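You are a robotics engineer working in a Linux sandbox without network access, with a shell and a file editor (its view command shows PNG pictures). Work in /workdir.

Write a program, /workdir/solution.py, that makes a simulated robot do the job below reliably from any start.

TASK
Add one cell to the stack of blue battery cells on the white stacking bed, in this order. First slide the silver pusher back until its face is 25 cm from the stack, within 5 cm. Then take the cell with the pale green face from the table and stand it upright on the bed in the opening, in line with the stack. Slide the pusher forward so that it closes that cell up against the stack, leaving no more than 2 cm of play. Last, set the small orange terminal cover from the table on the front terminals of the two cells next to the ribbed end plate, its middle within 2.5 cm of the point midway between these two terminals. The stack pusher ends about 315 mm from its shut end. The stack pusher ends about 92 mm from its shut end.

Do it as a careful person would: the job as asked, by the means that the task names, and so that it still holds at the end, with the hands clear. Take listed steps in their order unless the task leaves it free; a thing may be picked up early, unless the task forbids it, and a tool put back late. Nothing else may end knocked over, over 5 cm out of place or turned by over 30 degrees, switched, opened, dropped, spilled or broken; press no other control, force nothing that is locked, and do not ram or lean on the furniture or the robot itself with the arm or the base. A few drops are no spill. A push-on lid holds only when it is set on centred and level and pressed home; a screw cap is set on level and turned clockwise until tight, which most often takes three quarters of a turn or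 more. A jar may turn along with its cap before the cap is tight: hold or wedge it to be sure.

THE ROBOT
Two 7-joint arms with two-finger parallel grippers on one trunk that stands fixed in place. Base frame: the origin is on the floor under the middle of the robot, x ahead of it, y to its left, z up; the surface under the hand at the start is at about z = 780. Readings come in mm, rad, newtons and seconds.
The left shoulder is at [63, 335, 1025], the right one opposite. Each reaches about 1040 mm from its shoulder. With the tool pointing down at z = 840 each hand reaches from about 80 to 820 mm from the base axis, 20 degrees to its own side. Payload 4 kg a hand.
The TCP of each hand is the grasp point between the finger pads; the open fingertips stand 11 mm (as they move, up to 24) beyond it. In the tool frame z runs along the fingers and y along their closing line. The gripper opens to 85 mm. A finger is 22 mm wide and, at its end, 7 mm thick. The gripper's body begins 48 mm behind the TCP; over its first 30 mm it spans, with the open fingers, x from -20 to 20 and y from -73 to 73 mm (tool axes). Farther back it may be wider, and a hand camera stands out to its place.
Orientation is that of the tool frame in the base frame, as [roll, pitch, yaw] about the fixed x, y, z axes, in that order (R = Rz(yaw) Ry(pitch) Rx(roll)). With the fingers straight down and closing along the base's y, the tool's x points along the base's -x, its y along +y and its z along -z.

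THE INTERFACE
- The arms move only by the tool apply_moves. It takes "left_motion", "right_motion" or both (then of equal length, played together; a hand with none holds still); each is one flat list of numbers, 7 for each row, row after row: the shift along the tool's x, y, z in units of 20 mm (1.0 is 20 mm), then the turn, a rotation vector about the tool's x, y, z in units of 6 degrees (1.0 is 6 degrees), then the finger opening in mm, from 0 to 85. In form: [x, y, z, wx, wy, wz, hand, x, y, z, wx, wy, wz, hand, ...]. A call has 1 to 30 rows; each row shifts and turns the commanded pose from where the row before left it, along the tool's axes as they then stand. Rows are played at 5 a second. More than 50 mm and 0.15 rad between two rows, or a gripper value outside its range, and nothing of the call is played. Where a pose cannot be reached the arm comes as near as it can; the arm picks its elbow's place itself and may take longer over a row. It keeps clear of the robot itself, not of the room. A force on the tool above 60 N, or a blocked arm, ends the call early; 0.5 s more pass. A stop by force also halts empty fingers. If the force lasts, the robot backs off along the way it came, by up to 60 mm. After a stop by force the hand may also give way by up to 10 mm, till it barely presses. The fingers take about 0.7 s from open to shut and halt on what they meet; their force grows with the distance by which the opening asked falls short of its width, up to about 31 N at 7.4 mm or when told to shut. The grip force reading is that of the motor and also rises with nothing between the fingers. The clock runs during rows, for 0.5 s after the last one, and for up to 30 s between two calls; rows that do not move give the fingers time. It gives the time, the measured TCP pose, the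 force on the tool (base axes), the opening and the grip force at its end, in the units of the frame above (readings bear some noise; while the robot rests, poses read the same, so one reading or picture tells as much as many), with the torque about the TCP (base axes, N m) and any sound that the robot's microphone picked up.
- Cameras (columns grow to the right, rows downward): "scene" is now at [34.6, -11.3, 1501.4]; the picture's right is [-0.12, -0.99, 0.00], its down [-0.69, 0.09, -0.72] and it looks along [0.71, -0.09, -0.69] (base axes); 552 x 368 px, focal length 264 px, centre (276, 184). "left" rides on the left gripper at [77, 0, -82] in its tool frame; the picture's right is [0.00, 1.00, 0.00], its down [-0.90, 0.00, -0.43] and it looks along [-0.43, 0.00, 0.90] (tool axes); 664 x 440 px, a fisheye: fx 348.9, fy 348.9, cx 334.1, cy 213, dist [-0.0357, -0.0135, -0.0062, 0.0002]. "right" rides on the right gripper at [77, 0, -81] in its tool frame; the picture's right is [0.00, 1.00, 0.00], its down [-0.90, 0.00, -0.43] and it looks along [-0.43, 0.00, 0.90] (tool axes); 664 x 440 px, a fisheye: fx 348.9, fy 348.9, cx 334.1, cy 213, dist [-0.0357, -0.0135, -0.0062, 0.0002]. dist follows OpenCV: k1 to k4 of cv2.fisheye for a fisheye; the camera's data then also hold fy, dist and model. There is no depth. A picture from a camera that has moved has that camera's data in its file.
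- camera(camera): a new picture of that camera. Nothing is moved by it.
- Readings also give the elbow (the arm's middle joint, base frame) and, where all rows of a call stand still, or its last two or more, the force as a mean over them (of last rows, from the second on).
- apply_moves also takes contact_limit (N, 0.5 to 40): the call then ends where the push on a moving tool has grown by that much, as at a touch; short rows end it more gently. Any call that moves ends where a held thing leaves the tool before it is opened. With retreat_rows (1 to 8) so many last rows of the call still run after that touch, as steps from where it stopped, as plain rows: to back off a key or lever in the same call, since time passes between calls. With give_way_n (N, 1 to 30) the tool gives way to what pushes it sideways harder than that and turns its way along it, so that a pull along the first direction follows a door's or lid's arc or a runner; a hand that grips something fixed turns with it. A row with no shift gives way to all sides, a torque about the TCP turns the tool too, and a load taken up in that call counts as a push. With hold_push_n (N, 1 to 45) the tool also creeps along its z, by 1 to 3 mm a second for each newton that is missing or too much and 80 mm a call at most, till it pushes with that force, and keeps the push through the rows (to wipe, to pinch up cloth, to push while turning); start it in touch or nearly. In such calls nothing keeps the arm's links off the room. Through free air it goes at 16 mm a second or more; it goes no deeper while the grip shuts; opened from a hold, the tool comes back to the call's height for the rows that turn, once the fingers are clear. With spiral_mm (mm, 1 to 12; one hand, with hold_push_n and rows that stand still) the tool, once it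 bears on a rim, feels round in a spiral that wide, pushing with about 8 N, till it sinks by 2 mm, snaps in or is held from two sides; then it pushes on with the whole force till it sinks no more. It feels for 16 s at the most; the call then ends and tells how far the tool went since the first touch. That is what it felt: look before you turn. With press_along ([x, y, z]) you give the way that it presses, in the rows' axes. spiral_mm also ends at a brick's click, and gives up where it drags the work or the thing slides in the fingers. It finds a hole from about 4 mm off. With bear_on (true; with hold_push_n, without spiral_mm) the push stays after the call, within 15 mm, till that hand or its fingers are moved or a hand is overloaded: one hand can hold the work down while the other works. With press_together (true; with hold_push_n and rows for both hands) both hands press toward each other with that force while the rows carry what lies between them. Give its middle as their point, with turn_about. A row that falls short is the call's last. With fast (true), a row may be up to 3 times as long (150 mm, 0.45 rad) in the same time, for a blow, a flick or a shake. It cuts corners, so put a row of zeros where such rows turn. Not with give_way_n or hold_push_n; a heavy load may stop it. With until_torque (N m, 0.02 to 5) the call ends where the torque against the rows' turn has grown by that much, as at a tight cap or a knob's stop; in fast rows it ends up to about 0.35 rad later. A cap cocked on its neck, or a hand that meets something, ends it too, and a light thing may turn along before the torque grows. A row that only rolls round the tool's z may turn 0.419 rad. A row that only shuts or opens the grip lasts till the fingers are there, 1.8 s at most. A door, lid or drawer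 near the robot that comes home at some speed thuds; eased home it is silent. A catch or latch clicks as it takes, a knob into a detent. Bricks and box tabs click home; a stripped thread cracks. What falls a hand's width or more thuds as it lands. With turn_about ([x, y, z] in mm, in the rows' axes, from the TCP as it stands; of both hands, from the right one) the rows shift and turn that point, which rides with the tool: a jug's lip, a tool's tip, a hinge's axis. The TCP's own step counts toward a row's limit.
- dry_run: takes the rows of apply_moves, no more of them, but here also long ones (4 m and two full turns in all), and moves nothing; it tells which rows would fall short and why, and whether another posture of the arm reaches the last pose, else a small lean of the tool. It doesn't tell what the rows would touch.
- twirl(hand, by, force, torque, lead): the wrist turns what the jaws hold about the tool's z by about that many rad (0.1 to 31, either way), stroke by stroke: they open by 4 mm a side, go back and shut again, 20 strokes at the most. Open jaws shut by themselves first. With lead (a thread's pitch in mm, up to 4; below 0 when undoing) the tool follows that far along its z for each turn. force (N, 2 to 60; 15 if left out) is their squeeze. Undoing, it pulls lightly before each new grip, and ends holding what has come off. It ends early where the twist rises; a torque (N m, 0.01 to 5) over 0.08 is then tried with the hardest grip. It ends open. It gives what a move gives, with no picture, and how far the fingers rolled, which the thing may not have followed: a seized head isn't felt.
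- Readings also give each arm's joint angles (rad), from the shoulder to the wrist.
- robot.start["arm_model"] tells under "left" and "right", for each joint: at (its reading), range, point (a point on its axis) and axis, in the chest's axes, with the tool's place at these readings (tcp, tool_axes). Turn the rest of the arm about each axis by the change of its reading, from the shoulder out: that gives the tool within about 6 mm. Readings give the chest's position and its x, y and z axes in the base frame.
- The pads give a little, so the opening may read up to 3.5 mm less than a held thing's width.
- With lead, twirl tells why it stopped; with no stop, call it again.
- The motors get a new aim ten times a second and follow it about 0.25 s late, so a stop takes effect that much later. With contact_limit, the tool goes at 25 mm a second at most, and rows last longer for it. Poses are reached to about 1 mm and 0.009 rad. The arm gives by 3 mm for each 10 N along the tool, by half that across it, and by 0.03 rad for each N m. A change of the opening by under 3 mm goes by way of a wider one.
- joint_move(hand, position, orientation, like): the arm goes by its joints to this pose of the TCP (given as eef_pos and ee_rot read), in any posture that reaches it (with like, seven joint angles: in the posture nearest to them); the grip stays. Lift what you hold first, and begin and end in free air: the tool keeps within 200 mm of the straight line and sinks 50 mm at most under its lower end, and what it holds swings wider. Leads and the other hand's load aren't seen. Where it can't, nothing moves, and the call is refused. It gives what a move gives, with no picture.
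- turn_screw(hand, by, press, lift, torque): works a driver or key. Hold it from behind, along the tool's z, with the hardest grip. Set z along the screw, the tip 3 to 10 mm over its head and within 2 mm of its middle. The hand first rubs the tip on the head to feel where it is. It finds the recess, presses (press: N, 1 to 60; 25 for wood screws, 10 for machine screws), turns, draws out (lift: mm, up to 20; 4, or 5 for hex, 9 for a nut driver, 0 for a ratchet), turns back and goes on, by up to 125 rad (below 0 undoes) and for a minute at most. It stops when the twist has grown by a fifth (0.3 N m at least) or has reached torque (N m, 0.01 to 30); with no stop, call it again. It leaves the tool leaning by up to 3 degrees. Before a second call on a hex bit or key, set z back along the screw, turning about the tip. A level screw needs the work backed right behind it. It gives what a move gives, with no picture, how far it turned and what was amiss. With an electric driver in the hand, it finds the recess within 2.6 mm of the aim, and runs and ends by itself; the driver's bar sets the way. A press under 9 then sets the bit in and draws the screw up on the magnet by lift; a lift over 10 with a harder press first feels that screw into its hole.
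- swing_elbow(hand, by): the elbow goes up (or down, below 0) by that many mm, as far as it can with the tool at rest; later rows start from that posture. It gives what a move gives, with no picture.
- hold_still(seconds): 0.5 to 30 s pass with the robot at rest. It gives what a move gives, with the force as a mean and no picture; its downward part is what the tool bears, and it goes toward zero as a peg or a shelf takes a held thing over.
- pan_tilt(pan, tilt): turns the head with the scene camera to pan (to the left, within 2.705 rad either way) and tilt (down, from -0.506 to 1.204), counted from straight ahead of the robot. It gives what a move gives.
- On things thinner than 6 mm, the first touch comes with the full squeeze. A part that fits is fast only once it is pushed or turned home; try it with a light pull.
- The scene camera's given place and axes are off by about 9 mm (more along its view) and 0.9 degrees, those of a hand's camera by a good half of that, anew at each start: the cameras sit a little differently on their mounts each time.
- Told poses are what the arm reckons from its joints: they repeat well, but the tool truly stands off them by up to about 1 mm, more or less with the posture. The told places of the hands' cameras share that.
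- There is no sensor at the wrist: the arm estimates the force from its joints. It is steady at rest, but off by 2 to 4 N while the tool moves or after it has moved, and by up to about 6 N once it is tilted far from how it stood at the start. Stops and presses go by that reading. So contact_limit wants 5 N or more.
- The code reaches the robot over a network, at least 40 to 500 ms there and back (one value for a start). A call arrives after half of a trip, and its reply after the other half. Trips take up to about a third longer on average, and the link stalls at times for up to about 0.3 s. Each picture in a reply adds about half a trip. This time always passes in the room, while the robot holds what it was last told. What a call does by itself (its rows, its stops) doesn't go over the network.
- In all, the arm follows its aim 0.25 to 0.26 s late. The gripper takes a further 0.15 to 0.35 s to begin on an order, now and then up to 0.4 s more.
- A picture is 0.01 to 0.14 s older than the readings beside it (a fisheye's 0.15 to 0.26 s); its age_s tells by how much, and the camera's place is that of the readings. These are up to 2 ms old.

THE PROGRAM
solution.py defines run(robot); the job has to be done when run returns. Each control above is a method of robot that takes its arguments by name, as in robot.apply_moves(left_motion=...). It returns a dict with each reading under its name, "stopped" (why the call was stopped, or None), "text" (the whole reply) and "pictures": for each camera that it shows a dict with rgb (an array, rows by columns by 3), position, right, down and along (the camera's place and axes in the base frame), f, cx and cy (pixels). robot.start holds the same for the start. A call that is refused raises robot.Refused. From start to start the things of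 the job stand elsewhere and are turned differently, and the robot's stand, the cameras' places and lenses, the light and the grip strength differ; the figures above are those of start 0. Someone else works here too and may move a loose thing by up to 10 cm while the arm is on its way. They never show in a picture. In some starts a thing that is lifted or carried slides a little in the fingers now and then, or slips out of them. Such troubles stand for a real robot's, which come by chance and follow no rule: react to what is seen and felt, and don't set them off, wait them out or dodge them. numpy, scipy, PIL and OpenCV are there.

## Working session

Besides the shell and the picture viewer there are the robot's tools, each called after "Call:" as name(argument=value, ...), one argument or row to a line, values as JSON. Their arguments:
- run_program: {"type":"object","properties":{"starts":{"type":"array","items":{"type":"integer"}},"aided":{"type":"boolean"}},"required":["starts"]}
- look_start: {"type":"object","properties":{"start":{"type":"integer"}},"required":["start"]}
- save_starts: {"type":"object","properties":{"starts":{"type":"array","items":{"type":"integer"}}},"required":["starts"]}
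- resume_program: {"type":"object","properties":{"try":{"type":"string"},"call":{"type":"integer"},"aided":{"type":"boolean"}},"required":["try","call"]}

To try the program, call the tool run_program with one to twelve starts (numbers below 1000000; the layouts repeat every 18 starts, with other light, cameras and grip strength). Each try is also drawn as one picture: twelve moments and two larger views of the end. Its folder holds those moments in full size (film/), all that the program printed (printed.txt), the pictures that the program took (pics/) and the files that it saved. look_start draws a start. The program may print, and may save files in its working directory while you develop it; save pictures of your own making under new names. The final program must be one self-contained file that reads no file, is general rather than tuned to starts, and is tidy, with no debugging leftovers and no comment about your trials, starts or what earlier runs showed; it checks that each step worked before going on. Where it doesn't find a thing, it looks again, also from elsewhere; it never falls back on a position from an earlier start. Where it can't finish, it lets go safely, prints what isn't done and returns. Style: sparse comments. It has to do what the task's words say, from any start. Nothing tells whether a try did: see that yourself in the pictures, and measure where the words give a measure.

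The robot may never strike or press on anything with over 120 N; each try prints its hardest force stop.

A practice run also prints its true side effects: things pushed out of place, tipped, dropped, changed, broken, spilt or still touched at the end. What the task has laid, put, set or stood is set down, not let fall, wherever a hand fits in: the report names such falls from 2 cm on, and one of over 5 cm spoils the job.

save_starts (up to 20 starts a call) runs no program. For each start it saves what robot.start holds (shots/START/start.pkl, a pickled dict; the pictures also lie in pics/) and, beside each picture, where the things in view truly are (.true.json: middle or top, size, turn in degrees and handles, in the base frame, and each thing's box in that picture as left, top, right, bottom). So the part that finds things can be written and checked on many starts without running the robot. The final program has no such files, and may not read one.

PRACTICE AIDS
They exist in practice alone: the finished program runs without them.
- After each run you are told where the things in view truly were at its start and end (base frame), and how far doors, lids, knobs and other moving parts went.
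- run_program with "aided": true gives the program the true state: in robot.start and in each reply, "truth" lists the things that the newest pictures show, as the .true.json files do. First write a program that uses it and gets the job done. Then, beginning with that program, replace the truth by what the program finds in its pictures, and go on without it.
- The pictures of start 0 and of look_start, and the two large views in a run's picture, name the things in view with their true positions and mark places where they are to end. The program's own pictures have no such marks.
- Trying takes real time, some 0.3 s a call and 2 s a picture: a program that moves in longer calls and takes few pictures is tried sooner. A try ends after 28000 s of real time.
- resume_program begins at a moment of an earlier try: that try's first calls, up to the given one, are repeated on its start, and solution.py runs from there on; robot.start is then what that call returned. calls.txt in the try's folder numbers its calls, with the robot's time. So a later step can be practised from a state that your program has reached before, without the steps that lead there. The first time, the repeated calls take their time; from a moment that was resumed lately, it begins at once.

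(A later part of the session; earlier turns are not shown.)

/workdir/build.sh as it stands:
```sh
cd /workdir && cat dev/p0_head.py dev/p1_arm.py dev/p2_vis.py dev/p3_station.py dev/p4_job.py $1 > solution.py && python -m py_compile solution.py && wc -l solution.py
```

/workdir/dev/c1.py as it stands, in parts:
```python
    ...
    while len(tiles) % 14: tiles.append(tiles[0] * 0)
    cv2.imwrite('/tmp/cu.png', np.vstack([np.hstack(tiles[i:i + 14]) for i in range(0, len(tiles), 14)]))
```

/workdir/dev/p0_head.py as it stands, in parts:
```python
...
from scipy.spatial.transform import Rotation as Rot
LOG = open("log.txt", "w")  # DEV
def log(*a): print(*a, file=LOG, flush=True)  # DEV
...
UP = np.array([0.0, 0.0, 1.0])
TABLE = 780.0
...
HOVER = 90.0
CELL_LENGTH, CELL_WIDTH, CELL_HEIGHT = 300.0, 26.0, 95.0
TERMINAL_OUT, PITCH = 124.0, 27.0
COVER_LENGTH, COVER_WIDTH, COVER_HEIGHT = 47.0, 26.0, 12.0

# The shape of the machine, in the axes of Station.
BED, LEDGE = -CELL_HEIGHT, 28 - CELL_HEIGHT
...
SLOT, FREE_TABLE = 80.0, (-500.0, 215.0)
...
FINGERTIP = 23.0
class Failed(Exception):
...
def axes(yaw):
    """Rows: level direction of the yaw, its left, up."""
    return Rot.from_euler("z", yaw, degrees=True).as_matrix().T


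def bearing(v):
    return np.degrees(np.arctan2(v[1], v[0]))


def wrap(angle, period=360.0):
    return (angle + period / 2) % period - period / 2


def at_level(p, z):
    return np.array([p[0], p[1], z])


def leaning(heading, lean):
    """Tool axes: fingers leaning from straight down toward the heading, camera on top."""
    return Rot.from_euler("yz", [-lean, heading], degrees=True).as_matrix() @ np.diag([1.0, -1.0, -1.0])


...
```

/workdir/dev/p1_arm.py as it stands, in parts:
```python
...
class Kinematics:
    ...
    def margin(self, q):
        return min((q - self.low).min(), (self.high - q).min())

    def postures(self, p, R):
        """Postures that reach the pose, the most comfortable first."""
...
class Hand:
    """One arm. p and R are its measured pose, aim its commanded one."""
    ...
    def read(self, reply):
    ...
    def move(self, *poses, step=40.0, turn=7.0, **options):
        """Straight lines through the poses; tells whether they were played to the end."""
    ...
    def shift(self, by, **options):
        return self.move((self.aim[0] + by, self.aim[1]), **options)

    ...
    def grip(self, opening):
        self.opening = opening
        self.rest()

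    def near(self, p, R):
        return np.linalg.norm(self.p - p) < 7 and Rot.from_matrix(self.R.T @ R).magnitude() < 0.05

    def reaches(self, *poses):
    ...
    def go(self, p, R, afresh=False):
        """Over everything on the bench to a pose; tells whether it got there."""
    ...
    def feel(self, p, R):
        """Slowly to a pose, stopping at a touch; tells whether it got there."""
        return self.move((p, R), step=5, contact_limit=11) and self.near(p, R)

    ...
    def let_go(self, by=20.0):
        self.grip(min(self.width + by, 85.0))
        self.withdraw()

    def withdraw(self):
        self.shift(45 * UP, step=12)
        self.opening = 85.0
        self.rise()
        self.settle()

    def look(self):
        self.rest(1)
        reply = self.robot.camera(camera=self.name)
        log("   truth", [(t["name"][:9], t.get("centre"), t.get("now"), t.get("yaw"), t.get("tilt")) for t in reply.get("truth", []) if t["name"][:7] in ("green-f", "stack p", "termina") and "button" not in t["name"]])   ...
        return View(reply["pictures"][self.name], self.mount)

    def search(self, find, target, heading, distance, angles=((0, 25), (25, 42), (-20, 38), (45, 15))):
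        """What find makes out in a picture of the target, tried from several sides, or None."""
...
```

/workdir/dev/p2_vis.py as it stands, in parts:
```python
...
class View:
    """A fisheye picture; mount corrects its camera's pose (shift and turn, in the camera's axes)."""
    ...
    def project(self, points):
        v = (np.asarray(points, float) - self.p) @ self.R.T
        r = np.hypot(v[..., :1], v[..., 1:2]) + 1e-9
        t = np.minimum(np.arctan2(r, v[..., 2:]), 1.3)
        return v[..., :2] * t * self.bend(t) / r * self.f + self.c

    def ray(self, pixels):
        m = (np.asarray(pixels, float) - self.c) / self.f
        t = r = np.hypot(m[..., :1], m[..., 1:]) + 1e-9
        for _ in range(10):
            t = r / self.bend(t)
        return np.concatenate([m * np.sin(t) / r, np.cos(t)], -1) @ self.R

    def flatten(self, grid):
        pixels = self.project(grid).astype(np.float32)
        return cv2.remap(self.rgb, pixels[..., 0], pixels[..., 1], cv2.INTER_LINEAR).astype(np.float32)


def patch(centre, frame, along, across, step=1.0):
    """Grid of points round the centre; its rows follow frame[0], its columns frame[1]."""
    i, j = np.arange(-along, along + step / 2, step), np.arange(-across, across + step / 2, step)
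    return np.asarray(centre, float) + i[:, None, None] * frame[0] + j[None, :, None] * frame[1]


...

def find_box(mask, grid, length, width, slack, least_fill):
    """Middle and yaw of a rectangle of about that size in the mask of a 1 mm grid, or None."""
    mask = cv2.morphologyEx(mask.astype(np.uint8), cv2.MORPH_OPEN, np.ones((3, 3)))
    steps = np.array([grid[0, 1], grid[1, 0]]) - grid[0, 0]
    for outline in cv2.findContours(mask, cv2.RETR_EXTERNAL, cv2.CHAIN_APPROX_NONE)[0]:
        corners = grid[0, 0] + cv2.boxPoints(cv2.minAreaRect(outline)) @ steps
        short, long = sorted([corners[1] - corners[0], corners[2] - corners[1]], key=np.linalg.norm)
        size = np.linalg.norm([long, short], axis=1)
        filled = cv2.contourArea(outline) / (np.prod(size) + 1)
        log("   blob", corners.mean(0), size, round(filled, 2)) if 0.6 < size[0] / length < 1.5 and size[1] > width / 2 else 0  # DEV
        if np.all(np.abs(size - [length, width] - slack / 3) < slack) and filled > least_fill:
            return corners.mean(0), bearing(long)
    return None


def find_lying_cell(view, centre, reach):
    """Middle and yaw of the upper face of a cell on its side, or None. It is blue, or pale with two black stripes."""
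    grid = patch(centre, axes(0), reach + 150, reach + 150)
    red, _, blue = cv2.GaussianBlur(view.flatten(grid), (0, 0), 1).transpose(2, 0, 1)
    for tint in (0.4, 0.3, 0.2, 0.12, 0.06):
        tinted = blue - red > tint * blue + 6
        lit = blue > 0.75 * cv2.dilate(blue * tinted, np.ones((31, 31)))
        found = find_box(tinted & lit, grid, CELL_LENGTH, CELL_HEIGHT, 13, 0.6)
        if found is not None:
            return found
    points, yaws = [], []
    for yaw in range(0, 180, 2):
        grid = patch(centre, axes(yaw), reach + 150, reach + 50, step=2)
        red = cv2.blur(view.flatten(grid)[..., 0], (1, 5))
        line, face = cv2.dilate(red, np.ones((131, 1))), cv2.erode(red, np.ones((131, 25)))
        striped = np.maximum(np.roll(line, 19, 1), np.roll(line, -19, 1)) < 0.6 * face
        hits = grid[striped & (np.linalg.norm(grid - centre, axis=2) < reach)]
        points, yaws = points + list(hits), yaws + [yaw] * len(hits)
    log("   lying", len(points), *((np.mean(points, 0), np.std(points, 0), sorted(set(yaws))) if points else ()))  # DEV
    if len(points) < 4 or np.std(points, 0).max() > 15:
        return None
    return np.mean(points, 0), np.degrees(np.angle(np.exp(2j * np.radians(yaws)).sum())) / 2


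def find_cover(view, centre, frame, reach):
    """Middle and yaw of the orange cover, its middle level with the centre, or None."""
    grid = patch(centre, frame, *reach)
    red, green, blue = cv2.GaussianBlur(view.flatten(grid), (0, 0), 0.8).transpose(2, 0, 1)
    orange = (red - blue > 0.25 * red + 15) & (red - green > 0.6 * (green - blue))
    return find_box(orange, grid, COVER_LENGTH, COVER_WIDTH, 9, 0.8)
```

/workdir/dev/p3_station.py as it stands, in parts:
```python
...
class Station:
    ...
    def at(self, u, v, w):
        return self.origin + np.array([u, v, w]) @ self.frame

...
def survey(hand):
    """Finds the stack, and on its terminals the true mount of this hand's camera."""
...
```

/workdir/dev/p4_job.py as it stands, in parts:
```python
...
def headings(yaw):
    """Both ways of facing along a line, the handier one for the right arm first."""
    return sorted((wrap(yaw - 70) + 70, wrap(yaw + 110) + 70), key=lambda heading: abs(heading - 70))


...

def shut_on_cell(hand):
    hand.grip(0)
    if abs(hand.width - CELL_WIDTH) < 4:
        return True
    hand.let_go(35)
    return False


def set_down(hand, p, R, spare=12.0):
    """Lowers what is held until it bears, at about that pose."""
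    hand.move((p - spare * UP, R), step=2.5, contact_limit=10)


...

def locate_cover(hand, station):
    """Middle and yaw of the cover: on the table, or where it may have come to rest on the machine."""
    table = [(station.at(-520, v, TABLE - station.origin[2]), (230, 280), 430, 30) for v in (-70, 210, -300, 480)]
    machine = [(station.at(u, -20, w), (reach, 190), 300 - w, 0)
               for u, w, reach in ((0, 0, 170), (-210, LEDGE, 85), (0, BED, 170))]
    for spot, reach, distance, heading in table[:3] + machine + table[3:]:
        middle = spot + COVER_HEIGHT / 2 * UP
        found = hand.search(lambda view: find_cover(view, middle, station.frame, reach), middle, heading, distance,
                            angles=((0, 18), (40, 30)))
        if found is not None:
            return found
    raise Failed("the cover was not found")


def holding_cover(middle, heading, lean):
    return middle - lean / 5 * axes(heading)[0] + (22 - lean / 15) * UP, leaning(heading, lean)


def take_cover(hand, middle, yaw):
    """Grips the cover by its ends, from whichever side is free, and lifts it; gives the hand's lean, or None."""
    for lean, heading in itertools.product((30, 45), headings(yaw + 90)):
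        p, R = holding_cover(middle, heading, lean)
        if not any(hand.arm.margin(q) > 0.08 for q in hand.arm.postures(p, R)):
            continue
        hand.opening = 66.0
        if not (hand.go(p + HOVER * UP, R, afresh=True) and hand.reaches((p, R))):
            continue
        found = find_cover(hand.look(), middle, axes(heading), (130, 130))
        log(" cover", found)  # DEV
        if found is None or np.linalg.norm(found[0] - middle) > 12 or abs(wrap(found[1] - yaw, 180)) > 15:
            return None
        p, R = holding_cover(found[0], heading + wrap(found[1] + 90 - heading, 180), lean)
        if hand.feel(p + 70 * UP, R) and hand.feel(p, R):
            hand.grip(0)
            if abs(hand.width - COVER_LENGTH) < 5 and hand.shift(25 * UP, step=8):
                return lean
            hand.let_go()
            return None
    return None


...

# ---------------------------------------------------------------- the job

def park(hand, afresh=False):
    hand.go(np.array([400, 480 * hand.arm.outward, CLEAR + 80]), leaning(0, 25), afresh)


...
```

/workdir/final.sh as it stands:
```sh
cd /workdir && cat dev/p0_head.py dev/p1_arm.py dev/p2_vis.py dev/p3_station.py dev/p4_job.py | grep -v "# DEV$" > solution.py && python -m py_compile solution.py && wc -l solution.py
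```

```bash
cd /workdir; python - <<'EOF'
import re
def sub(path, old, new):
    s = open(path).read(); assert s.count(old) == 1, (path, old, s.count(old)); open(path, 'w').write(s.replace(old, new))

sub('dev/p0_head.py', "COVER_LENGTH, COVER_WIDTH, COVER_HEIGHT = 47.0, 26.0, 12.0\n",
    "# The cover's length, width and height as it lies flat, on its side and on its end.\n"
    "COVER_FLAT, COVER_ON_SIDE, COVER_ON_END = (47, 26, 12), (47, 12, 26), (26, 12, 47)\n")

s = open('dev/p2_vis.py').read()
a, b = s.index('def find_box('), s.index('def find_lying_cell(')
s = s[:a] + '''def outlines(mask, grid):
    """x and y along the edge of each region in the mask of a level grid."""
    mask = cv2.morphologyEx(mask.astype(np.uint8), cv2.MORPH_OPEN, np.ones((3, 3)))
    for outline in cv2.findContours(mask, cv2.RETR_EXTERNAL, cv2.CHAIN_APPROX_NONE)[0]:
        yield np.float32(grid[outline[:, 0, 1], outline[:, 0, 0], :2])


def find_box(mask, grid, length, width, slack, least_fill):
    """Middle and yaw of a rectangle of about that size in the mask of a level grid, or None."""
    for outline in outlines(mask, grid):
        corners = cv2.boxPoints(cv2.minAreaRect(outline))
        short, long = sorted([corners[1] - corners[0], corners[2] - corners[1]], key=np.linalg.norm)
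        size = np.linalg.norm([long, short], axis=1)
        filled = cv2.contourArea(outline) / (np.prod(size) + 1)
        log("   blob", corners.mean(0), size, round(filled, 2)) if 0.6 < size[0] / length < 1.5 and size[1] > width / 2 else 0  # DEV
        if np.all(np.abs(size - [length, width] - slack / 3) < slack) and filled > least_fill:
            return at_level(corners.mean(0), grid[0, 0, 2]), bearing(long)
    return None


''' + s[b:]
a = s.index('def find_cover(')
tail = s[s.index('return find_box(orange', a):].split('\n', 1)[1]
s = s[:a] + '''def find_cover(view, ground, frame, reach):
    """Foot, yaw and size of the orange cover resting level with the ground, by its silhouette, or None."""
    def seen_at(points, z):
        return view.p + (points - view.p) * (z - view.p[2]) / (points - view.p)[..., 2:]

    grid = patch(ground, frame, *reach)
    red, green, blue = cv2.GaussianBlur(view.flatten(grid), (0, 0), 0.8).transpose(2, 0, 1)
    orange = (red - blue > 0.25 * red + 15) & (red - green > 0.6 * (green - blue))
    cube = np.array(list(itertools.product((-0.5, 0.5), repeat=3)))
    best, found = 0.75, None
    for outline in (outline for outline in outlines(orange, grid) if 200 < cv2.contourArea(outline) < 3000):
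        hull, centre = cv2.convexHull(outline), at_level(cv2.minAreaRect(outline)[0], ground[2])
        for size, yaw in itertools.product((COVER_FLAT, COVER_ON_SIDE, COVER_ON_END), range(0, 180, 2)):
            middle = seen_at(centre, ground[2] + size[2] / 2)
            shape = cv2.convexHull(np.float32(seen_at(middle + cube * size @ axes(yaw), ground[2])[:, :2]))
            shared = cv2.intersectConvexConvex(hull, shape)[0]
            fit = shared / (cv2.contourArea(shape) + 2 * cv2.contourArea(hull) - cv2.contourArea(outline) - shared)
            if fit > best:
                best, found = fit, (at_level(middle, ground[2]), yaw, size)
    log("   cover fit", round(best, 2), found)  # DEV
    return found


def right_way_up(view, foot, yaw, size):
    """Whether the cover shows its smooth top; its hollow shows as a dark groove inside a bright rim."""
    red, _, blue = view.flatten(patch(foot + size[2] * UP, axes(yaw), 28, 18, step=0.5)).transpose(2, 0, 1)
    shade, grooves = np.minimum(red, 4 * (red - blue)), []
    for line in (shade[:, 26:47].mean(1), shade[30:83].mean(0)):
        banks = np.minimum(np.maximum.accumulate(line), np.maximum.accumulate(line[::-1])[::-1])
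        grooves.append(((banks - line) / line.max())[banks > 0.5 * line.max()].max())
    log("   grooves", round(grooves[0], 3), round(grooves[1], 3))  # DEV
    return size == COVER_FLAT and np.mean(grooves) < 0.07
''' + tail
open('dev/p2_vis.py', 'w').write(s)
EOF
tail -5 dev/p2_vis.py | cat -A | cut -c1-80
cat > dev/c4.py <<'EOF'
import sys, pickle, glob, json, time, itertools
import numpy as np, cv2
from PIL import Image
src = ''.join(open(f'/workdir/dev/{n}.py').read() for n in ('p0_head', 'p1_arm', 'p2_vis')).replace('LOG = open("log.txt", "w")', '')
exec(src)
MSG = []
def log(*a): MSG.append(a)
def load(f):
    d = json.load(open(f[:-4] + '.json')); d['rgb'] = np.array(Image.open(f).convert('RGB'))
    return View(d, np.zeros(6))
EOF
cat > dev/c5.py <<'EOF'
exec(open('/workdir/dev/c4.py').read())
res = []
for f, st, c in pickle.load(open('/workdir/dev/closeups.pkl', 'rb')):
    if st[4] > 9000: continue
    v = load(f); r = v.ray(c); out = []
    for z in (780, 973, 902):
        if v.p[2] < z + 100: continue
        MSG.clear()
        found = find_cover(v, v.p + r * (z - v.p[2]) / r[2], axes(0), (60, 60))
        if found is not None:
            right_way_up(v, *found); out.append((MSG[0][1], z, found, MSG[1][1:]))
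    if out:
        fit, z, found, g = max(out, key=lambda o: o[0])
        res.append((np.mean(g), f[5:], fit, z, found, np.round(g, 3).tolist()))
    else: print('none', f)
res.sort(key=lambda r: r[0])
print(len(res), 'fits', np.percentile([r[2] for r in res], [0, 5, 50, 100]).tolist())
for r in res[-16:]: print(*r[1:])
print('not flat'); [print(*r[1:]) for r in res if r[4][2] != COVER_FLAT]
EOF
python dev/c5.py
```

```text
    for line in (shade[:, 26:47].mean(1), shade[30:83].mean(0)):$
        banks = np.minimum(np.maximum.accumulate(line), np.maximum.accumulate(li
        grooves.append(((banks - line) / line.max())[banks > 0.5 * line.max()].m
    log("   grooves", round(grooves[0], 3), round(grooves[1], 3))  # DEV$
    return size == COVER_FLAT and np.mean(grooves) < 0.07$
none runs/003_start0/pics/011_right.png
none runs/008_start1/pics/013_right.png
none runs/008_start1/pics/015_right.png
none runs/008_start16/pics/015_right.png
none runs/008_start16/pics/017_right.png
none runs/010_start0/pics/023_right.png
none runs/011_start0/pics/023_right.png
none runs/012_start1/pics/038_right.png
none runs/012_start16/pics/038_right.png
none runs/012_start2/pics/038_right.png
none runs/013_start11/pics/039_right.png
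none runs/013_start15/pics/038_right.png
none runs/013_start2/pics/038_right.png
none runs/013_start6/pics/039_right.png
none runs/018_start19/pics/038_right.png
none runs/018_start20/pics/038_right.png
none runs/018_start21/pics/038_right.png
none runs/024_start0/pics/038_right.png
none runs/024_start1/pics/038_right.png
none runs/024_start1/pics/158_right.png
none runs/024_start16/pics/038_right.png
none runs/024_start2/pics/038_right.png
none runs/025_start0/pics/038_right.png
none runs/025_start1/pics/038_right.png
none runs/025_start2/pics/038_right.png
none runs/026_start1/pics/038_right.png
none runs/027_start1/pics/038_right.png
none runs/028_start16/pics/038_right.png
none runs/028_start16/pics/116_right.png
none runs/030_start115/pics/038_right.png
none runs/030_start121/pics/038_right.png
165 fits [0.79, 0.82, 0.89, 0.95]
012_start4/pics/242_right.png 0.87 780 (array([ 370.6, -277.4,  780. ]), 94, (47, 26, 12)) [0.017999999225139618, 0.0020000000949949026]
025_start2/pics/348_right.png 0.88 780 (array([346.6, -85.1, 780. ]), 152, (47, 26, 12)) [0.01899999938905239, 0.0010000000474974513]
013_start11/pics/223_right.png 0.92 780 (array([302.2, -19. , 780. ]), 64, (47, 26, 12)) [0.010999999940395355, 0.009999999776482582]
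018_start20/pics/226_right.png 0.92 780 (array([357.4, -94.9, 780. ]), 146, (47, 26, 12)) [0.006000000052154064, 0.01600000075995922]
018_start22/pics/211_right.png 0.93 780 (array([ 323.4, -238.4,  780. ]), 92, (47, 26, 12)) [0.0010000000474974513, 0.020999999716877937]
030_start115/pics/226_right.png 0.88 973 (array([ 784.4, -216.3,  973. ]), 90, (47, 26, 12)) [0.014000000432133675, 0.010999999940395355]
013_start15/pics/218_right.png 0.87 780 (array([ 356.2, -187.9,  780. ]), 38, (47, 26, 12)) [0.03500000014901161, 0.0010000000474974513]
012_start8/pics/196_right.png 0.88 780 (array([ 342.7, -201.7,  780. ]), 22, (47, 26, 12)) [0.039000000804662704, 0.0010000000474974513]
028_start16/pics/129_right.png 0.88 902 (array([ 744.5, -134.2,  902. ]), 124, (47, 26, 12)) [0.039000000804662704, 0.0010000000474974513]
030_start116/pics/184_right.png 0.93 780 (array([ 340.4, -199.1,  780. ]), 24, (47, 26, 12)) [0.03700000047683716, 0.003000000026077032]
030_start117/pics/186_right.png 0.85 780 (array([ 403.3, -205.8,  780. ]), 40, (47, 26, 12)) [0.03999999910593033, 0.0020000000949949026]
028_start3/pics/129_right.png 0.91 902 (array([ 696.2, -186.8,  902. ]), 126, (47, 26, 12)) [0.052000001072883606, 0.0020000000949949026]
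030_start115/pics/205_right.png 0.94 780 (array([ 339.4, -132.6,  780. ]), 92, (47, 26, 12)) [0.014000000432133675, 0.04100000113248825]
030_start121/pics/251_right.png 0.87 973 (array([ 771.8, -223.3,  973. ]), 90, (47, 26, 12)) [0.24899999797344208, 0.1679999977350235]
030_start121/pics/211_right.png 0.9 780 (array([ 440.9, -177.5,  780. ]), 154, (47, 26, 12)) [0.33000001311302185, 0.25200000405311584]
030_start121/pics/235_right.png 0.91 780 (array([ 488.4, -138.4,  780. ]), 8, (47, 26, 12)) [0.35199999809265137, 0.3160000145435333]
not flat
026_start7/pics/331_right.png 0.82 973 (array([ 774.6, -212.1,  973. ]), 92, (47, 12, 26)) [0.0010000000474974513, 0.0]
018_start34/pics/213_right.png 0.85 973 (array([ 826.6, -176.2,  973. ]), 92, (47, 12, 26)) [0.0020000000949949026, 0.0]
013_start7/pics/218_right.png 0.83 973 (array([ 775.7, -213.2,  973. ]), 92, (47, 12, 26)) [0.0020000000949949026, 0.0010000000474974513]
013_start15/pics/238_right.png 0.87 973 (array([ 775.6, -221.2,  973. ]), 90, (47, 12, 26)) [0.006000000052154064, 0.0010000000474974513]
030_start117/pics/204_right.png 0.82 973 (array([ 773.8, -215.9,  973. ]), 94, (47, 12, 26)) [0.004999999888241291, 0.004000000189989805]
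018_start19/pics/219_right.png 0.8 973 (array([ 769. , -170.5,  973. ]), 94, (47, 12, 26)) [0.00800000037997961, 0.0010000000474974513]
027_start4/pics/333_right.png 0.83 973 (array([ 768.1, -271.4,  973. ]), 92, (47, 12, 26)) [0.006000000052154064, 0.004000000189989805]
012_start4/pics/261_right.png 0.83 973 (array([ 772.3, -266.5,  973. ]), 96, (47, 12, 26)) [0.008999999612569809, 0.003000000026077032]
013_start13/pics/220_right.png 0.83 973 (array([ 772.2, -216.4,  973. ]), 92, (47, 12, 26)) [0.008999999612569809, 0.003000000026077032]
013_start9/pics/220_right.png 0.83 973 (array([ 772.3, -216.8,  973. ]), 92, (47, 12, 26)) [0.004000000189989805, 0.00800000037997961]
030_start108/pics/211_right.png 0.85 973 (array([ 777.6, -215.2,  973. ]), 92, (47, 12, 26)) [0.014000000432133675, 0.004999999888241291]
```

```bash
cd /workdir; cat > dev/c6.py <<'EOF'
exec(open('/workdir/dev/c4.py').read())
base = src[src.index('def find_cover('):src.index('def right_way_up')]
for shrink in (0, 1, 2, 3):
    exec(base.replace('cube * size @', f'cube * np.subtract(size, {shrink}) @'))
    res = []
    for f, st, c in pickle.load(open('/workdir/dev/closeups.pkl', 'rb')):
        if st[4] > 9000 or f[5:8] in ('028', '029'): continue
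        v = load(f); r = v.ray(c)
        z = 973 if v.p[0] > 620 and v.p[2] > 1100 else 780
        MSG.clear()
        found = find_cover(v, v.p + r * (z - v.p[2]) / r[2], axes(0), (60, 60))
        if found is not None: res.append((z, MSG[0][1], found[2] == COVER_FLAT))
    res = np.array(res, float)
    for z in (780, 973):
        r = res[res[:, 0] == z]; print(shrink, z, len(r), np.percentile(r[:, 1], [0, 5, 50]).round(2).tolist(), 'not flat', int((r[:, 2] == 0).sum()))
EOF
python dev/c6.py
```

```text
0 780 74 [0.79, 0.82, 0.9] not flat 0
0 973 54 [0.8, 0.82, 0.86] not flat 11
1 780 74 [0.85, 0.86, 0.92] not flat 0
1 973 53 [0.79, 0.8, 0.89] not flat 0
2 780 74 [0.79, 0.82, 0.9] not flat 0
2 973 49 [0.78, 0.8, 0.91] not flat 0
3 780 73 [0.75, 0.76, 0.85] not flat 0
3 973 45 [0.76, 0.78, 0.9] not flat 0
```

```bash
cd /workdir; sed -i 's/seen_at(middle + cube \* size @ axes(yaw), ground\[2\])/seen_at(middle + corners, ground[2])/; s/^            middle = seen_at(centre, ground\[2\] + size\[2\] \/ 2)$/            middle, corners = seen_at(centre, ground[2] + size[2] \/ 2), cube * np.subtract(size, 1) @ axes(yaw)/; s/np.mean(grooves) < 0.07/np.mean(grooves) < 0.1/' dev/p2_vis.py
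cat > dev/c7.py <<'EOF'
exec(open('/workdir/dev/c4.py').read())
from multiprocessing import Pool
base = src[src.index('def find_cover('):src.index('def right_way_up')]
exec(base.replace('best, found = 0.75', 'best, found = 0.6'))
def one(f):
    v = load(f); out = []
    along = v.R[2]
    if along[2] > -0.8: return out
    for name, g, reach in (('table', [380, -200, 780], (230, 280)), ('table', [380, 80, 780], (230, 280)), ('table', [380, -430, 780], (230, 280)), ('table', [380, 350, 780], (230, 280)),
                           ('top', [900, -146, 970], (170, 190)), ('ledge', [690, -146, 903], (85, 190)), ('bed', [900, -146, 875], (170, 190))):
        g = np.array(g, float); d = g - v.p
        if d @ along < 0.9 * np.linalg.norm(d) or np.linalg.norm(d) > 600: continue
        MSG.clear()
        found = find_cover(v, g, axes(0), reach)
        if found is not None: out.append((MSG[0][1], name, f, found, v.project(found[0] + 6 * UP)))
    return out
files = sorted(sum((glob.glob(f'/workdir/runs/{p}*/pics/*_right.png') for p in ('018', '025', '028', '029', '030')), []))
with Pool(8) as P: res = sum(P.map(one, files), [])
print(len(files), len(res))
res.sort(key=lambda r: r[0]); pickle.dump(res, open('/workdir/dev/finds.pkl', 'wb'))
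tiles = []
for fit, name, f, found, c in res[:392]:
    t = cv2.resize(cv2.getRectSubPix(cv2.imread(f), (70, 60), tuple(map(float, c))), (70, 60))
    cv2.putText(t, f'{fit:.2f}{name[:2]} {found[2][2]}', (1, 9), 0, 0.35, (0, 255, 0)); tiles.append(t)
while len(tiles) % 20: tiles.append(tiles[0] * 0)
cv2.imwrite('/tmp/cu.png', np.vstack([np.hstack(tiles[i:i + 20]) for i in range(0, len(tiles), 20)]))
EOF
time python dev/c7.py
```

```text
715 201
real	0m21.648s
user	0m32.879s
sys	0m6.818s
```

View /tmp/cu.png

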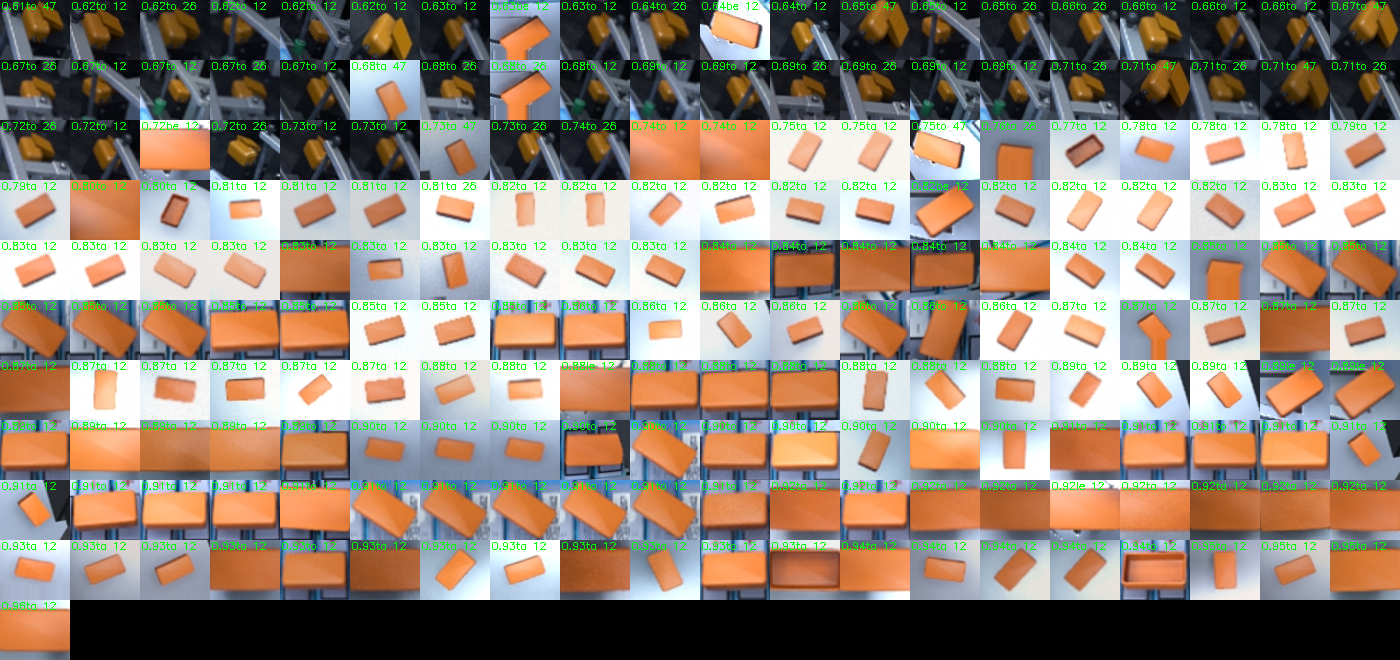

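```bash
cd /workdir; cat > dev/c8.py <<'EOF'
exec(open('/workdir/dev/c4.py').read())
rows = []
for fit, name, f, found, c in pickle.load(open('/workdir/dev/finds.pkl', 'rb')):
    im = cv2.getRectSubPix(np.array(Image.open(f).convert('RGB')), (30, 30), tuple(map(float, c))).astype(np.float32)
    r, g, b = cv2.GaussianBlur(im, (0, 0), 1).transpose(2, 0, 1)
    m = (r - b > 0.25 * r + 15) & (r - g > 0.6 * (g - b))
    if m.sum() < 10: continue
    rows.append((np.median((r - g)[m] / np.maximum((g - b)[m], 1)), np.median(r[m]), np.median(b[m] / r[m]), fit, name, f[14:]))
rows.sort()
for r in rows[:75]: print('%.2f %3.0f %.2f %.2f %s %s' % r)
EOF
python dev/c8.py
```

```text
0.64 168 0.25 0.66 top 030_start114/pics/024_right.png
0.64 163 0.29 0.64 top 030_start114/pics/130_right.png
0.64 122 0.29 0.72 top 030_start114/pics/139_right.png
0.65 187 0.24 0.62 top 030_start114/pics/039_right.png
0.66 112 0.24 0.69 top 030_start117/pics/101_right.png
0.69 135 0.19 0.66 top 025_start0/pics/286_right.png
0.69 103 0.19 0.62 top 025_start2/pics/024_right.png
0.70 121 0.23 0.74 top 018_start21/pics/143_right.png
0.70 119 0.20 0.69 top 025_start0/pics/028_right.png
0.70  99 0.22 0.67 top 030_start119/pics/029_right.png
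0.70 122 0.22 0.71 top 030_start119/pics/131_right.png
0.70 129 0.21 0.73 top 030_start121/pics/127_right.png
0.71 104 0.22 0.71 top 025_start2/pics/015_right.png
0.71 131 0.22 0.68 top 018_start19/pics/010_right.png
0.71 100 0.21 0.71 top 025_start2/pics/038_right.png
0.71 112 0.21 0.65 top 030_start108/pics/134_right.png
0.71 105 0.24 0.68 top 030_start119/pics/102_right.png
0.71 131 0.21 0.67 top 018_start19/pics/038_right.png
0.71 121 0.22 0.73 top 018_start19/pics/144_right.png
0.72 126 0.25 0.67 top 025_start0/pics/250_right.png
0.72 105 0.21 0.66 top 030_start121/pics/028_right.png
0.72  99 0.23 0.63 top 025_start2/pics/273_right.png
0.72 113 0.20 0.61 top 018_start19/pics/024_right.png
0.72 126 0.21 0.71 top 018_start19/pics/014_right.png
0.73  98 0.24 0.73 top 018_start21/pics/028_right.png
0.73  94 0.26 0.62 top 030_start108/pics/105_right.png
0.73  91 0.21 0.66 top 030_start115/pics/028_right.png
0.73 113 0.22 0.63 top 030_start115/pics/128_right.png
0.74  92 0.27 0.62 top 025_start2/pics/033_right.png
0.74 111 0.25 0.67 top 025_start2/pics/010_right.png
0.75 110 0.26 0.69 top 030_start121/pics/098_right.png
0.75 114 0.21 0.72 top 018_start20/pics/148_right.png
0.75 121 0.19 0.65 top 018_start20/pics/038_right.png
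0.76 132 0.19 0.64 top 018_start20/pics/024_right.png
0.76 137 0.21 0.72 top 018_start20/pics/015_right.png
0.78 136 0.23 0.67 top 018_start20/pics/010_right.png
0.79 110 0.33 0.69 top 018_start21/pics/105_right.png
0.79  93 0.25 0.67 top 018_start20/pics/033_right.png
0.80 114 0.16 0.62 top 025_start1/pics/024_right.png
0.80 117 0.19 0.71 top 025_start1/pics/038_right.png
0.81 116 0.18 0.69 top 025_start1/pics/014_right.png
0.85 112 0.22 0.69 top 025_start1/pics/010_right.png
0.85  98 0.25 0.65 top 025_start1/pics/033_right.png
0.87 255 0.50 0.90 top 030_start114/pics/220_right.png
1.10 255 0.54 0.64 bed 028_start16/pics/116_right.png
1.17 255 0.55 0.75 top 028_start16/pics/116_right.png
1.19 254 0.51 0.86 table 018_start22/pics/000_right.png
1.22 254 0.59 0.87 table 030_start114/pics/000_right.png
1.22 255 0.47 0.91 top 028_start16/pics/148_right.png
1.24 255 0.40 0.91 top 025_start0/pics/363_right.png
1.26 255 0.37 0.90 table 030_start117/pics/186_right.png
1.30 254 0.56 0.87 table 025_start0/pics/332_right.png
1.31 252 0.46 0.85 top 030_start117/pics/204_right.png
1.36 211 0.40 0.89 top 030_start116/pics/221_right.png
1.37 254 0.59 0.82 table 030_start114/pics/194_right.png
1.37 254 0.59 0.82 table 030_start114/pics/194_right.png
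1.39 254 0.55 0.88 table 025_start0/pics/000_right.png
1.42 246 0.30 0.93 table 030_start113/pics/000_right.png
1.44 217 0.24 0.85 table 025_start2/pics/112_right.png
1.45 244 0.42 0.88 table 030_start117/pics/000_right.png
1.45 254 0.47 0.93 table 030_start114/pics/076_right.png
1.45 232 0.29 0.90 top 028_start3/pics/247_right.png
1.45 252 0.32 0.91 table 025_start16/pics/181_right.png
1.45 214 0.26 0.95 table 030_start113/pics/198_right.png
1.46 231 0.29 0.91 top 028_start3/pics/387_right.png
1.46 232 0.29 0.91 top 028_start3/pics/283_right.png
1.46 254 0.40 0.92 top 018_start20/pics/245_right.png
1.46 255 0.45 0.89 table 030_start114/pics/203_right.png
1.46 207 0.25 0.76 table 025_start2/pics/174_right.png
1.46 213 0.29 0.91 top 028_start3/pics/318_right.png
1.46 219 0.29 0.91 top 028_start3/pics/354_right.png
1.47 219 0.29 0.91 top 028_start3/pics/417_right.png
1.47 255 0.37 0.93 top 030_start119/pics/206_right.png
1.49 242 0.34 0.91 top 018_start34/pics/213_right.png
1.50 254 0.51 0.81 table 028_start16/pics/047_right.png
```

```bash
cd /workdir; python - <<'EOF'
def sub(path, old, new):
    s = open(path).read(); assert s.count(old) == 1, (path, old, s.count(old)); open(path, 'w').write(s.replace(old, new))
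sub('dev/p2_vis.py', "(red - green > 0.6 * (green - blue))", "(red - green > np.where(red > 240, 0.5, 1.0) * (green - blue))")
sub('dev/p2_vis.py', "best, found = 0.75, None", "best, found = 0.66, None")

sub('dev/p4_job.py', '''def shut_on_cell(hand):
    hand.grip(0)
    if abs(hand.width - CELL_WIDTH) < 4:
        return True
    hand.let_go(35)
    return False


''', '')
s = open('dev/p4_job.py').read()
s = s.replace('shut_on_cell(hand)', 'hand.shut_on(CELL_WIDTH)')
open('dev/p4_job.py', 'w').write(s)
sub('dev/p1_arm.py', '''    def near(self, p, R):''', '''    def shut_on(self, width):
        """Tells whether the fingers hold something that wide; if not, they let go and withdraw."""
        self.grip(0)
        if abs(self.width - width) < 4.5:
            return True
        self.let_go(25)
        return False

    def near(self, p, R):''')

s = open('dev/p4_job.py').read()
a, b = s.index('def locate_cover('), s.index('# ---------------------------------------------------------------- the job')
s = s[:a] + '''def locate_cover(hand, station):
    """Foot and yaw of the cover: on the table, or where it may have come to rest on the machine."""
    table = [(at_level(station.at(-520, v, 0), TABLE), (230, 280), 430, 30) for v in (-70, 210, -300, 480)]
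    machine = [(station.at(u, -20, w), (reach, 190), 300 - w, 0)
               for u, w, reach in ((0, 0, 170), (-210, LEDGE, 85), (0, BED, 170))]
    for spot, reach, distance, heading in table[:3] + machine + table[3:]:
        found = hand.search(lambda view: find_cover(view, spot, station.frame, reach), spot, heading, distance,
                            angles=((0, 18), (40, 30)))
        if found is not None:
            return found[:2]
    raise Failed("the cover was not found")


def holding_cover(foot, heading, lean):
    return foot - lean / 5 * axes(heading)[0] + (28 - lean / 15) * UP, leaning(heading, lean)


def take_cover(hand, foot, yaw):
    """Lifts the cover by its ends, from whichever side is free.

    Gives the hand's lean, the cover's size as it lay and whether it was the right way up, or None.
    """
    for lean, heading in itertools.product((30, 45), headings(yaw + 90)):
        p, R = holding_cover(foot, heading, lean)
        if not any(hand.arm.margin(q) > 0.08 for q in hand.arm.postures(p, R)):
            continue
        hand.opening = 66.0
        if not (hand.go(p + HOVER * UP, R, afresh=True) and hand.reaches((p, R))):
            continue
        view = hand.look()
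        found = find_cover(view, foot, axes(heading), (130, 130))
        log(" cover", found)  # DEV
        if found is None or np.linalg.norm(found[0] - foot) > 20:
            return None
        p, R = holding_cover(found[0], heading + wrap(found[1] + 90 - heading, 180), lean)
        if hand.feel(p + 70 * UP, R) and hand.feel(p, R):
            if not hand.shut_on(found[2][0]):
                return None
            hand.shift(25 * UP, step=8)
            return lean, found[2], right_way_up(view, *found)
    return None


def put_cover(hand, foot, heading, lean):
    """Carries the cover over and sets it down; tells whether it was still in the fingers."""
    p, R = holding_cover(foot, heading, lean)
    high = max(hand.aim[0][2], p[2] + 35)
    way = [(at_level(hand.aim[0], high), hand.aim[1]), (at_level(p, high), R), (p + 15 * UP, R)]
    if hand.width > 5:
        if hand.reaches(*way):
            hand.move(*way, step=25, turn=5)
        else:
            hand.go(*way[-1])
    hand.look()  # DEV
    held = hand.width > 5
    if held:
        set_down(hand, p, R, 7)
    hand.let_go(12)
    return held


def turn_cover(hand, station, lean, size):
    """Sets the held cover on the free table and rolls it by quarter turns: one off its side or end, two off its back."""
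    spot, heading = at_level(station.at(*FREE_TABLE, 0), TABLE), 105
    length, width, height = size
    if not put_cover(hand, spot, heading, lean):
        return
    R, Q = leaning(heading, -30), leaning(heading, 60)
    for _ in range(2 if size == COVER_FLAT else 1):
        # The fingertips stay just inside both the face that it rests on and the one that it will rest on.
        offset = [10.5 - width / 2, 0, 6.5 - height / 2] @ axes(heading) - FINGERTIP * R[:, 2]
        p, goal = spot + height / 2 * UP + offset, spot + width / 2 * UP + Q @ R.T @ offset
        way = [(p + 25 * UP, R), (goal + 25 * UP, Q), (goal + 10 * UP, Q)]
        hand.opening = length + 20.0
        if not (hand.go(p, R, afresh=True) and hand.reaches(*way) and hand.shut_on(length)):
            return
        hand.look()  # DEV
        if hand.move(*way, step=8, turn=5):
            set_down(hand, goal, Q, 5)
        hand.look()  # DEV
        hand.let_go()
        width, height = height, width


def fit_cover(hand, station):
    goal = station.at(-TERMINAL_OUT, station.cells[:2].mean(), max(station.first_top, 0))

    def seated(view):
        found = find_cover(view, goal, station.frame, (80, 80))
        return found and np.linalg.norm(found[0] - goal) < 15 and right_way_up(view, *found)

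    for _ in range(10):
        taken = take_cover(hand, *locate_cover(hand, station))
        if taken is None:
            continue
        lean, size, upright = taken
        if not upright:
            turn_cover(hand, station, lean, size)
        elif put_cover(hand, goal - [3, 3, 0] @ station.frame, station.yaw, lean):
            if hand.search(seated, goal, station.yaw, 240, angles=((0, 10), (0, 25), (25, 35), (-20, 35))):
                return
    raise Failed("the cover could not be set on the terminals")


''' + s[b:]
open('dev/p4_job.py', 'w').write(s)
EOF
sed -i 's/best, found = 0.75/best, found = 0.66/' dev/c7.py; python dev/c7.py
cat > dev/t_flip.py <<'EOF'


def run(robot):
    left, right = Hand(robot, "left"), Hand(robot, "right")
    park(left, True)
    station = survey(right)
    fit_cover(right, station)
    log("FITTED")
    right.look()
EOF
sh build.sh dev/t_flip.py
```

```text
715 158
1014 solution.py
```

View /tmp/cu.png

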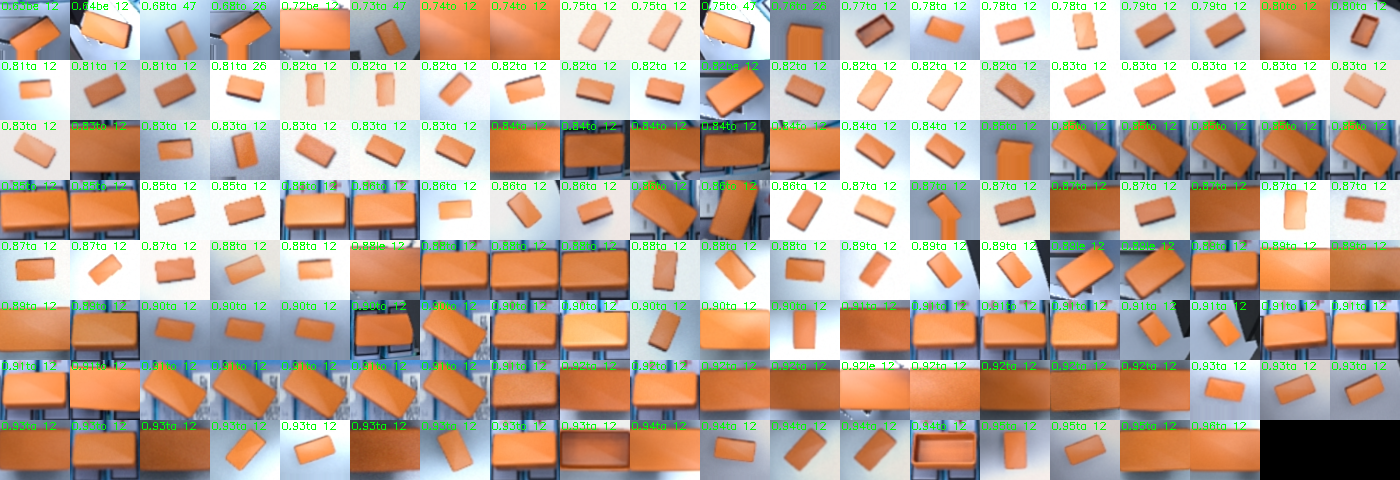

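```bash
cd /workdir; python - <<'EOF'
def sub(path, old, new):
    s = open(path).read(); assert s.count(old) == 1, (path, old, s.count(old)); open(path, 'w').write(s.replace(old, new))
s = open('dev/p2_vis.py').read()
a, b = s.index('def find_cover('), s.index('def right_way_up(')
s = s[:a] + '''def orange_spots(view, grid):
    red, green, blue = cv2.GaussianBlur(view.flatten(grid), (0, 0), 0.8).transpose(2, 0, 1)
    orange = (red - blue > 0.25 * red + 15) & (red - green > np.where(red > 240, 0.5, 1.0) * (green - blue))
    return [outline for outline in outlines(orange, grid) if 200 < cv2.contourArea(outline) < 3000]


def find_cover(view, grounds, frame, reach):
    """Foot, yaw and size of the cover that best fits an orange spot near and level with one of the grounds, or None."""
    cube = np.array(list(itertools.product((-0.5, 0.5), repeat=3)))
    spots = [(outline, ground[2]) for ground in grounds for outline in orange_spots(view, patch(ground, frame, *reach))]
    best, found = 0.66, None
    for (outline, z), size, yaw in itertools.product(spots, (COVER_FLAT, COVER_ON_SIDE, COVER_ON_END), range(0, 180, 2)):
        middle = view.cast(at_level(cv2.minAreaRect(outline)[0], z), z + size[2] / 2)
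        corners = view.cast(middle + cube * np.subtract(size, 1) @ axes(yaw), z)
        hull, shape = cv2.convexHull(outline), cv2.convexHull(np.float32(corners[:, :2]))
        shared = cv2.intersectConvexConvex(hull, shape)[0]
        fit = shared / (cv2.contourArea(shape) + 2 * cv2.contourArea(hull) - cv2.contourArea(outline) - shared)
        if fit > best:
            best, found = fit, (at_level(middle, z), yaw, size)
    log("   cover fit", round(best, 2), found)  # DEV
    return found


''' + s[b:]
open('dev/p2_vis.py', 'w').write(s)
sub('dev/p2_vis.py', '''    def flatten(self, grid):''', '''    def cast(self, points, z):
        """Where the lines of sight through the points meet that level."""
        return self.p + (points - self.p) * (z - self.p[2]) / (points - self.p)[..., 2:]

    def flatten(self, grid):''')
s = open('dev/p4_job.py').read()
a, b = s.index('    table = [(at_level(station.at(-520'), s.index('        if found is not None:\n            return found[:2]')
s = s[:a] + '''    table = [([at_level(station.at(-520, v, 0), TABLE)], 430, 30) for v in (-70, 210, -300, 480)]
    machine = [([station.at(u, -20, w) for w in (0, LEDGE, BED)], 300, 0) for u in (-150, 0)]
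    for grounds, distance, heading in table[:3] + machine + table[3:]:
        found = hand.search(lambda view: find_cover(view, grounds, station.frame, (230, 280)), grounds[0], heading,
                            distance, angles=((0, 18), (40, 30)))
''' + s[b:]
s = s.replace('find_cover(view, foot, axes', 'find_cover(view, [foot], axes').replace('find_cover(view, goal, station', 'find_cover(view, [goal], station')
open('dev/p4_job.py', 'w').write(s)
EOF
sh build.sh dev/t_flip.py; cat > dev/c9.py <<'EOF'
exec(open('/workdir/dev/c4.py').read())
for f in sorted(glob.glob('/workdir/runs/02[89]*/pics/*_right.png')):
    v = load(f)
    if v.p[0] < 560 or v.R[2, 2] > -0.8: continue
    x0 = 950 if 'start16' in f else 900
    MSG.clear(); t = time.time()
    found = find_cover(v, [np.array([x0 - 150, -130, z]) for z in (970., 903., 875.)], axes(0), (230, 280))
    if found: print(f[14:], v.p.round(), *MSG[0][1:], round(time.time() - t, 2))
EOF
python dev/c9.py
```

```text
1017 solution.py
028_start16/pics/112_right.png [ 856.  -95. 1261.] 0.88 (array([ 744.2, -132.3,  903. ]), 124, (47, 26, 12)) 0.14
028_start16/pics/116_right.png [ 843. -202. 1235.] 0.87 (array([ 737.2, -129.7,  875. ]), 124, (47, 26, 12)) 0.14
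028_start16/pics/121_right.png [ 646.  -95. 1194.] 0.89 (array([ 746.8, -131.5,  903. ]), 126, (47, 26, 12)) 0.15
028_start16/pics/129_right.png [ 768. -120. 1128.] 0.92 (array([ 744.7, -134.1,  903. ]), 124, (47, 26, 12)) 0.12
028_start16/pics/138_right.png [ 841. -173. 1123.] 0.74 (array([ 815.1, -168.7,  970. ]), 88, (47, 26, 12)) 0.11
028_start16/pics/148_right.png [ 715. -169. 1214.] 0.91 (array([ 824.3, -165.6,  970. ]), 88, (47, 26, 12)) 0.14
028_start16/pics/151_right.png [ 715. -169. 1214.] 0.91 (array([ 824.2, -165.6,  970. ]), 88, (47, 26, 12)) 0.17
028_start16/pics/190_right.png [ 856.  -95. 1261.] 0.9 (array([ 822.7, -167.1,  970. ]), 88, (47, 26, 12)) 0.16
028_start16/pics/197_right.png [ 845. -168. 1195.] 0.91 (array([ 822.1, -165.6,  970. ]), 88, (47, 26, 12)) 0.15
028_start3/pics/112_right.png [ 807. -146. 1261.] 0.81 (array([ 690.2, -187.7,  903. ]), 126, (47, 26, 12)) 0.13
028_start3/pics/117_right.png [ 794. -252. 1235.] 0.92 (array([ 690.1, -187. ,  903. ]), 126, (47, 26, 12)) 0.13
028_start3/pics/121_right.png [ 597. -145. 1194.] 0.89 (array([ 702.3, -186.4,  903. ]), 128, (47, 26, 12)) 0.15
028_start3/pics/129_right.png [ 716. -172. 1128.] 0.88 (array([ 696.3, -186.7,  903. ]), 126, (47, 26, 12)) 0.15
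028_start3/pics/148_right.png [ 666. -220. 1215.] 0.88 (array([ 781.7, -217.1,  970. ]), 92, (47, 26, 12)) 0.15
028_start3/pics/151_right.png [ 666. -220. 1215.] 0.89 (array([ 782.1, -217.1,  970. ]), 92, (47, 26, 12)) 0.14
028_start3/pics/186_right.png [ 808. -145. 1262.] 0.84 (array([ 773.7, -223.4,  970. ]), 90, (47, 26, 12)) 0.13
028_start3/pics/193_right.png [ 798. -219. 1195.] 0.83 (array([ 775.6, -217.5,  970. ]), 88, (47, 26, 12)) 0.13
028_start3/pics/247_right.png [ 807. -145. 1262.] 0.9 (array([ 846.1, -182.2,  970. ]), 56, (47, 26, 12)) 0.13
028_start3/pics/283_right.png [ 807. -147. 1262.] 0.91 (array([ 846.3, -182.3,  970. ]), 56, (47, 26, 12)) 0.12
028_start3/pics/318_right.png [ 807. -148. 1262.] 0.91 (array([ 846. , -182.1,  970. ]), 56, (47, 26, 12)) 0.12
028_start3/pics/354_right.png [ 806. -149. 1263.] 0.91 (array([ 846.2, -182. ,  970. ]), 56, (47, 26, 12)) 0.12
028_start3/pics/387_right.png [ 806. -150. 1263.] 0.91 (array([ 846. , -182.1,  970. ]), 56, (47, 26, 12)) 0.12
028_start3/pics/417_right.png [ 806. -151. 1264.] 0.91 (array([ 846.1, -182.3,  970. ]), 56, (47, 26, 12)) 0.13
029_start3/pics/121_right.png [ 808. -144. 1261.] 0.85 (array([ 811.8, -172. ,  970. ]), 54, (47, 26, 12)) 0.15
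029_start3/pics/159_right.png [ 808. -143. 1262.] 0.85 (array([ 811.8, -171.6,  970. ]), 56, (47, 26, 12)) 0.15
029_start3/pics/197_right.png [ 809. -144. 1261.] 0.86 (array([ 812.5, -171.7,  970. ]), 56, (47, 26, 12)) 0.15
029_start3/pics/235_right.png [ 808. -143. 1262.] 0.85 (array([ 811.9, -171.9,  970. ]), 54, (47, 26, 12)) 0.15
029_start3/pics/272_right.png [ 809. -142. 1262.] 0.85 (array([ 811.8, -171.8,  970. ]), 54, (47, 26, 12)) 0.14
029_start3/pics/309_right.png [ 809. -142. 1263.] 0.85 (array([ 811.9, -171.9,  970. ]), 54, (47, 26, 12)) 0.12
029_start3/pics/316_right.png [ 805. -163. 1196.] 0.84 (array([ 812.7, -168.2,  970. ]), 56, (47, 26, 12)) 0.15
029_start3/pics/334_right.png [ 666. -220. 1214.] 0.88 (array([ 777.7, -220. ,  970. ]), 92, (47, 26, 12)) 0.13
029_start3/pics/336_right.png [ 666. -220. 1214.] 0.88 (array([ 777.7, -220. ,  970. ]), 92, (47, 26, 12)) 0.12
029_start3/pics/372_right.png [ 807. -145. 1261.] 0.84 (array([ 768.3, -227.3,  970. ]), 88, (47, 26, 12)) 0.14
029_start3/pics/378_right.png [ 792. -222. 1194.] 0.83 (array([ 771.6, -220.7,  970. ]), 86, (47, 26, 12)) 0.13
029_start3/pics/429_right.png [ 807. -144. 1261.] 0.86 (array([ 798.3, -177.2,  970. ]), 162, (47, 26, 12)) 0.16
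029_start3/pics/435_right.png [ 797. -186. 1196.] 0.84 (array([ 801.7, -178.7,  970. ]), 160, (47, 26, 12)) 0.16
029_start3/pics/453_right.png [ 666. -220. 1213.] 0.85 (array([ 776.5, -222.9,  970. ]), 92, (47, 26, 12)) 0.14
029_start3/pics/455_right.png [ 666. -220. 1214.] 0.85 (array([ 776.5, -222.9,  970. ]), 94, (47, 26, 12)) 0.15
```

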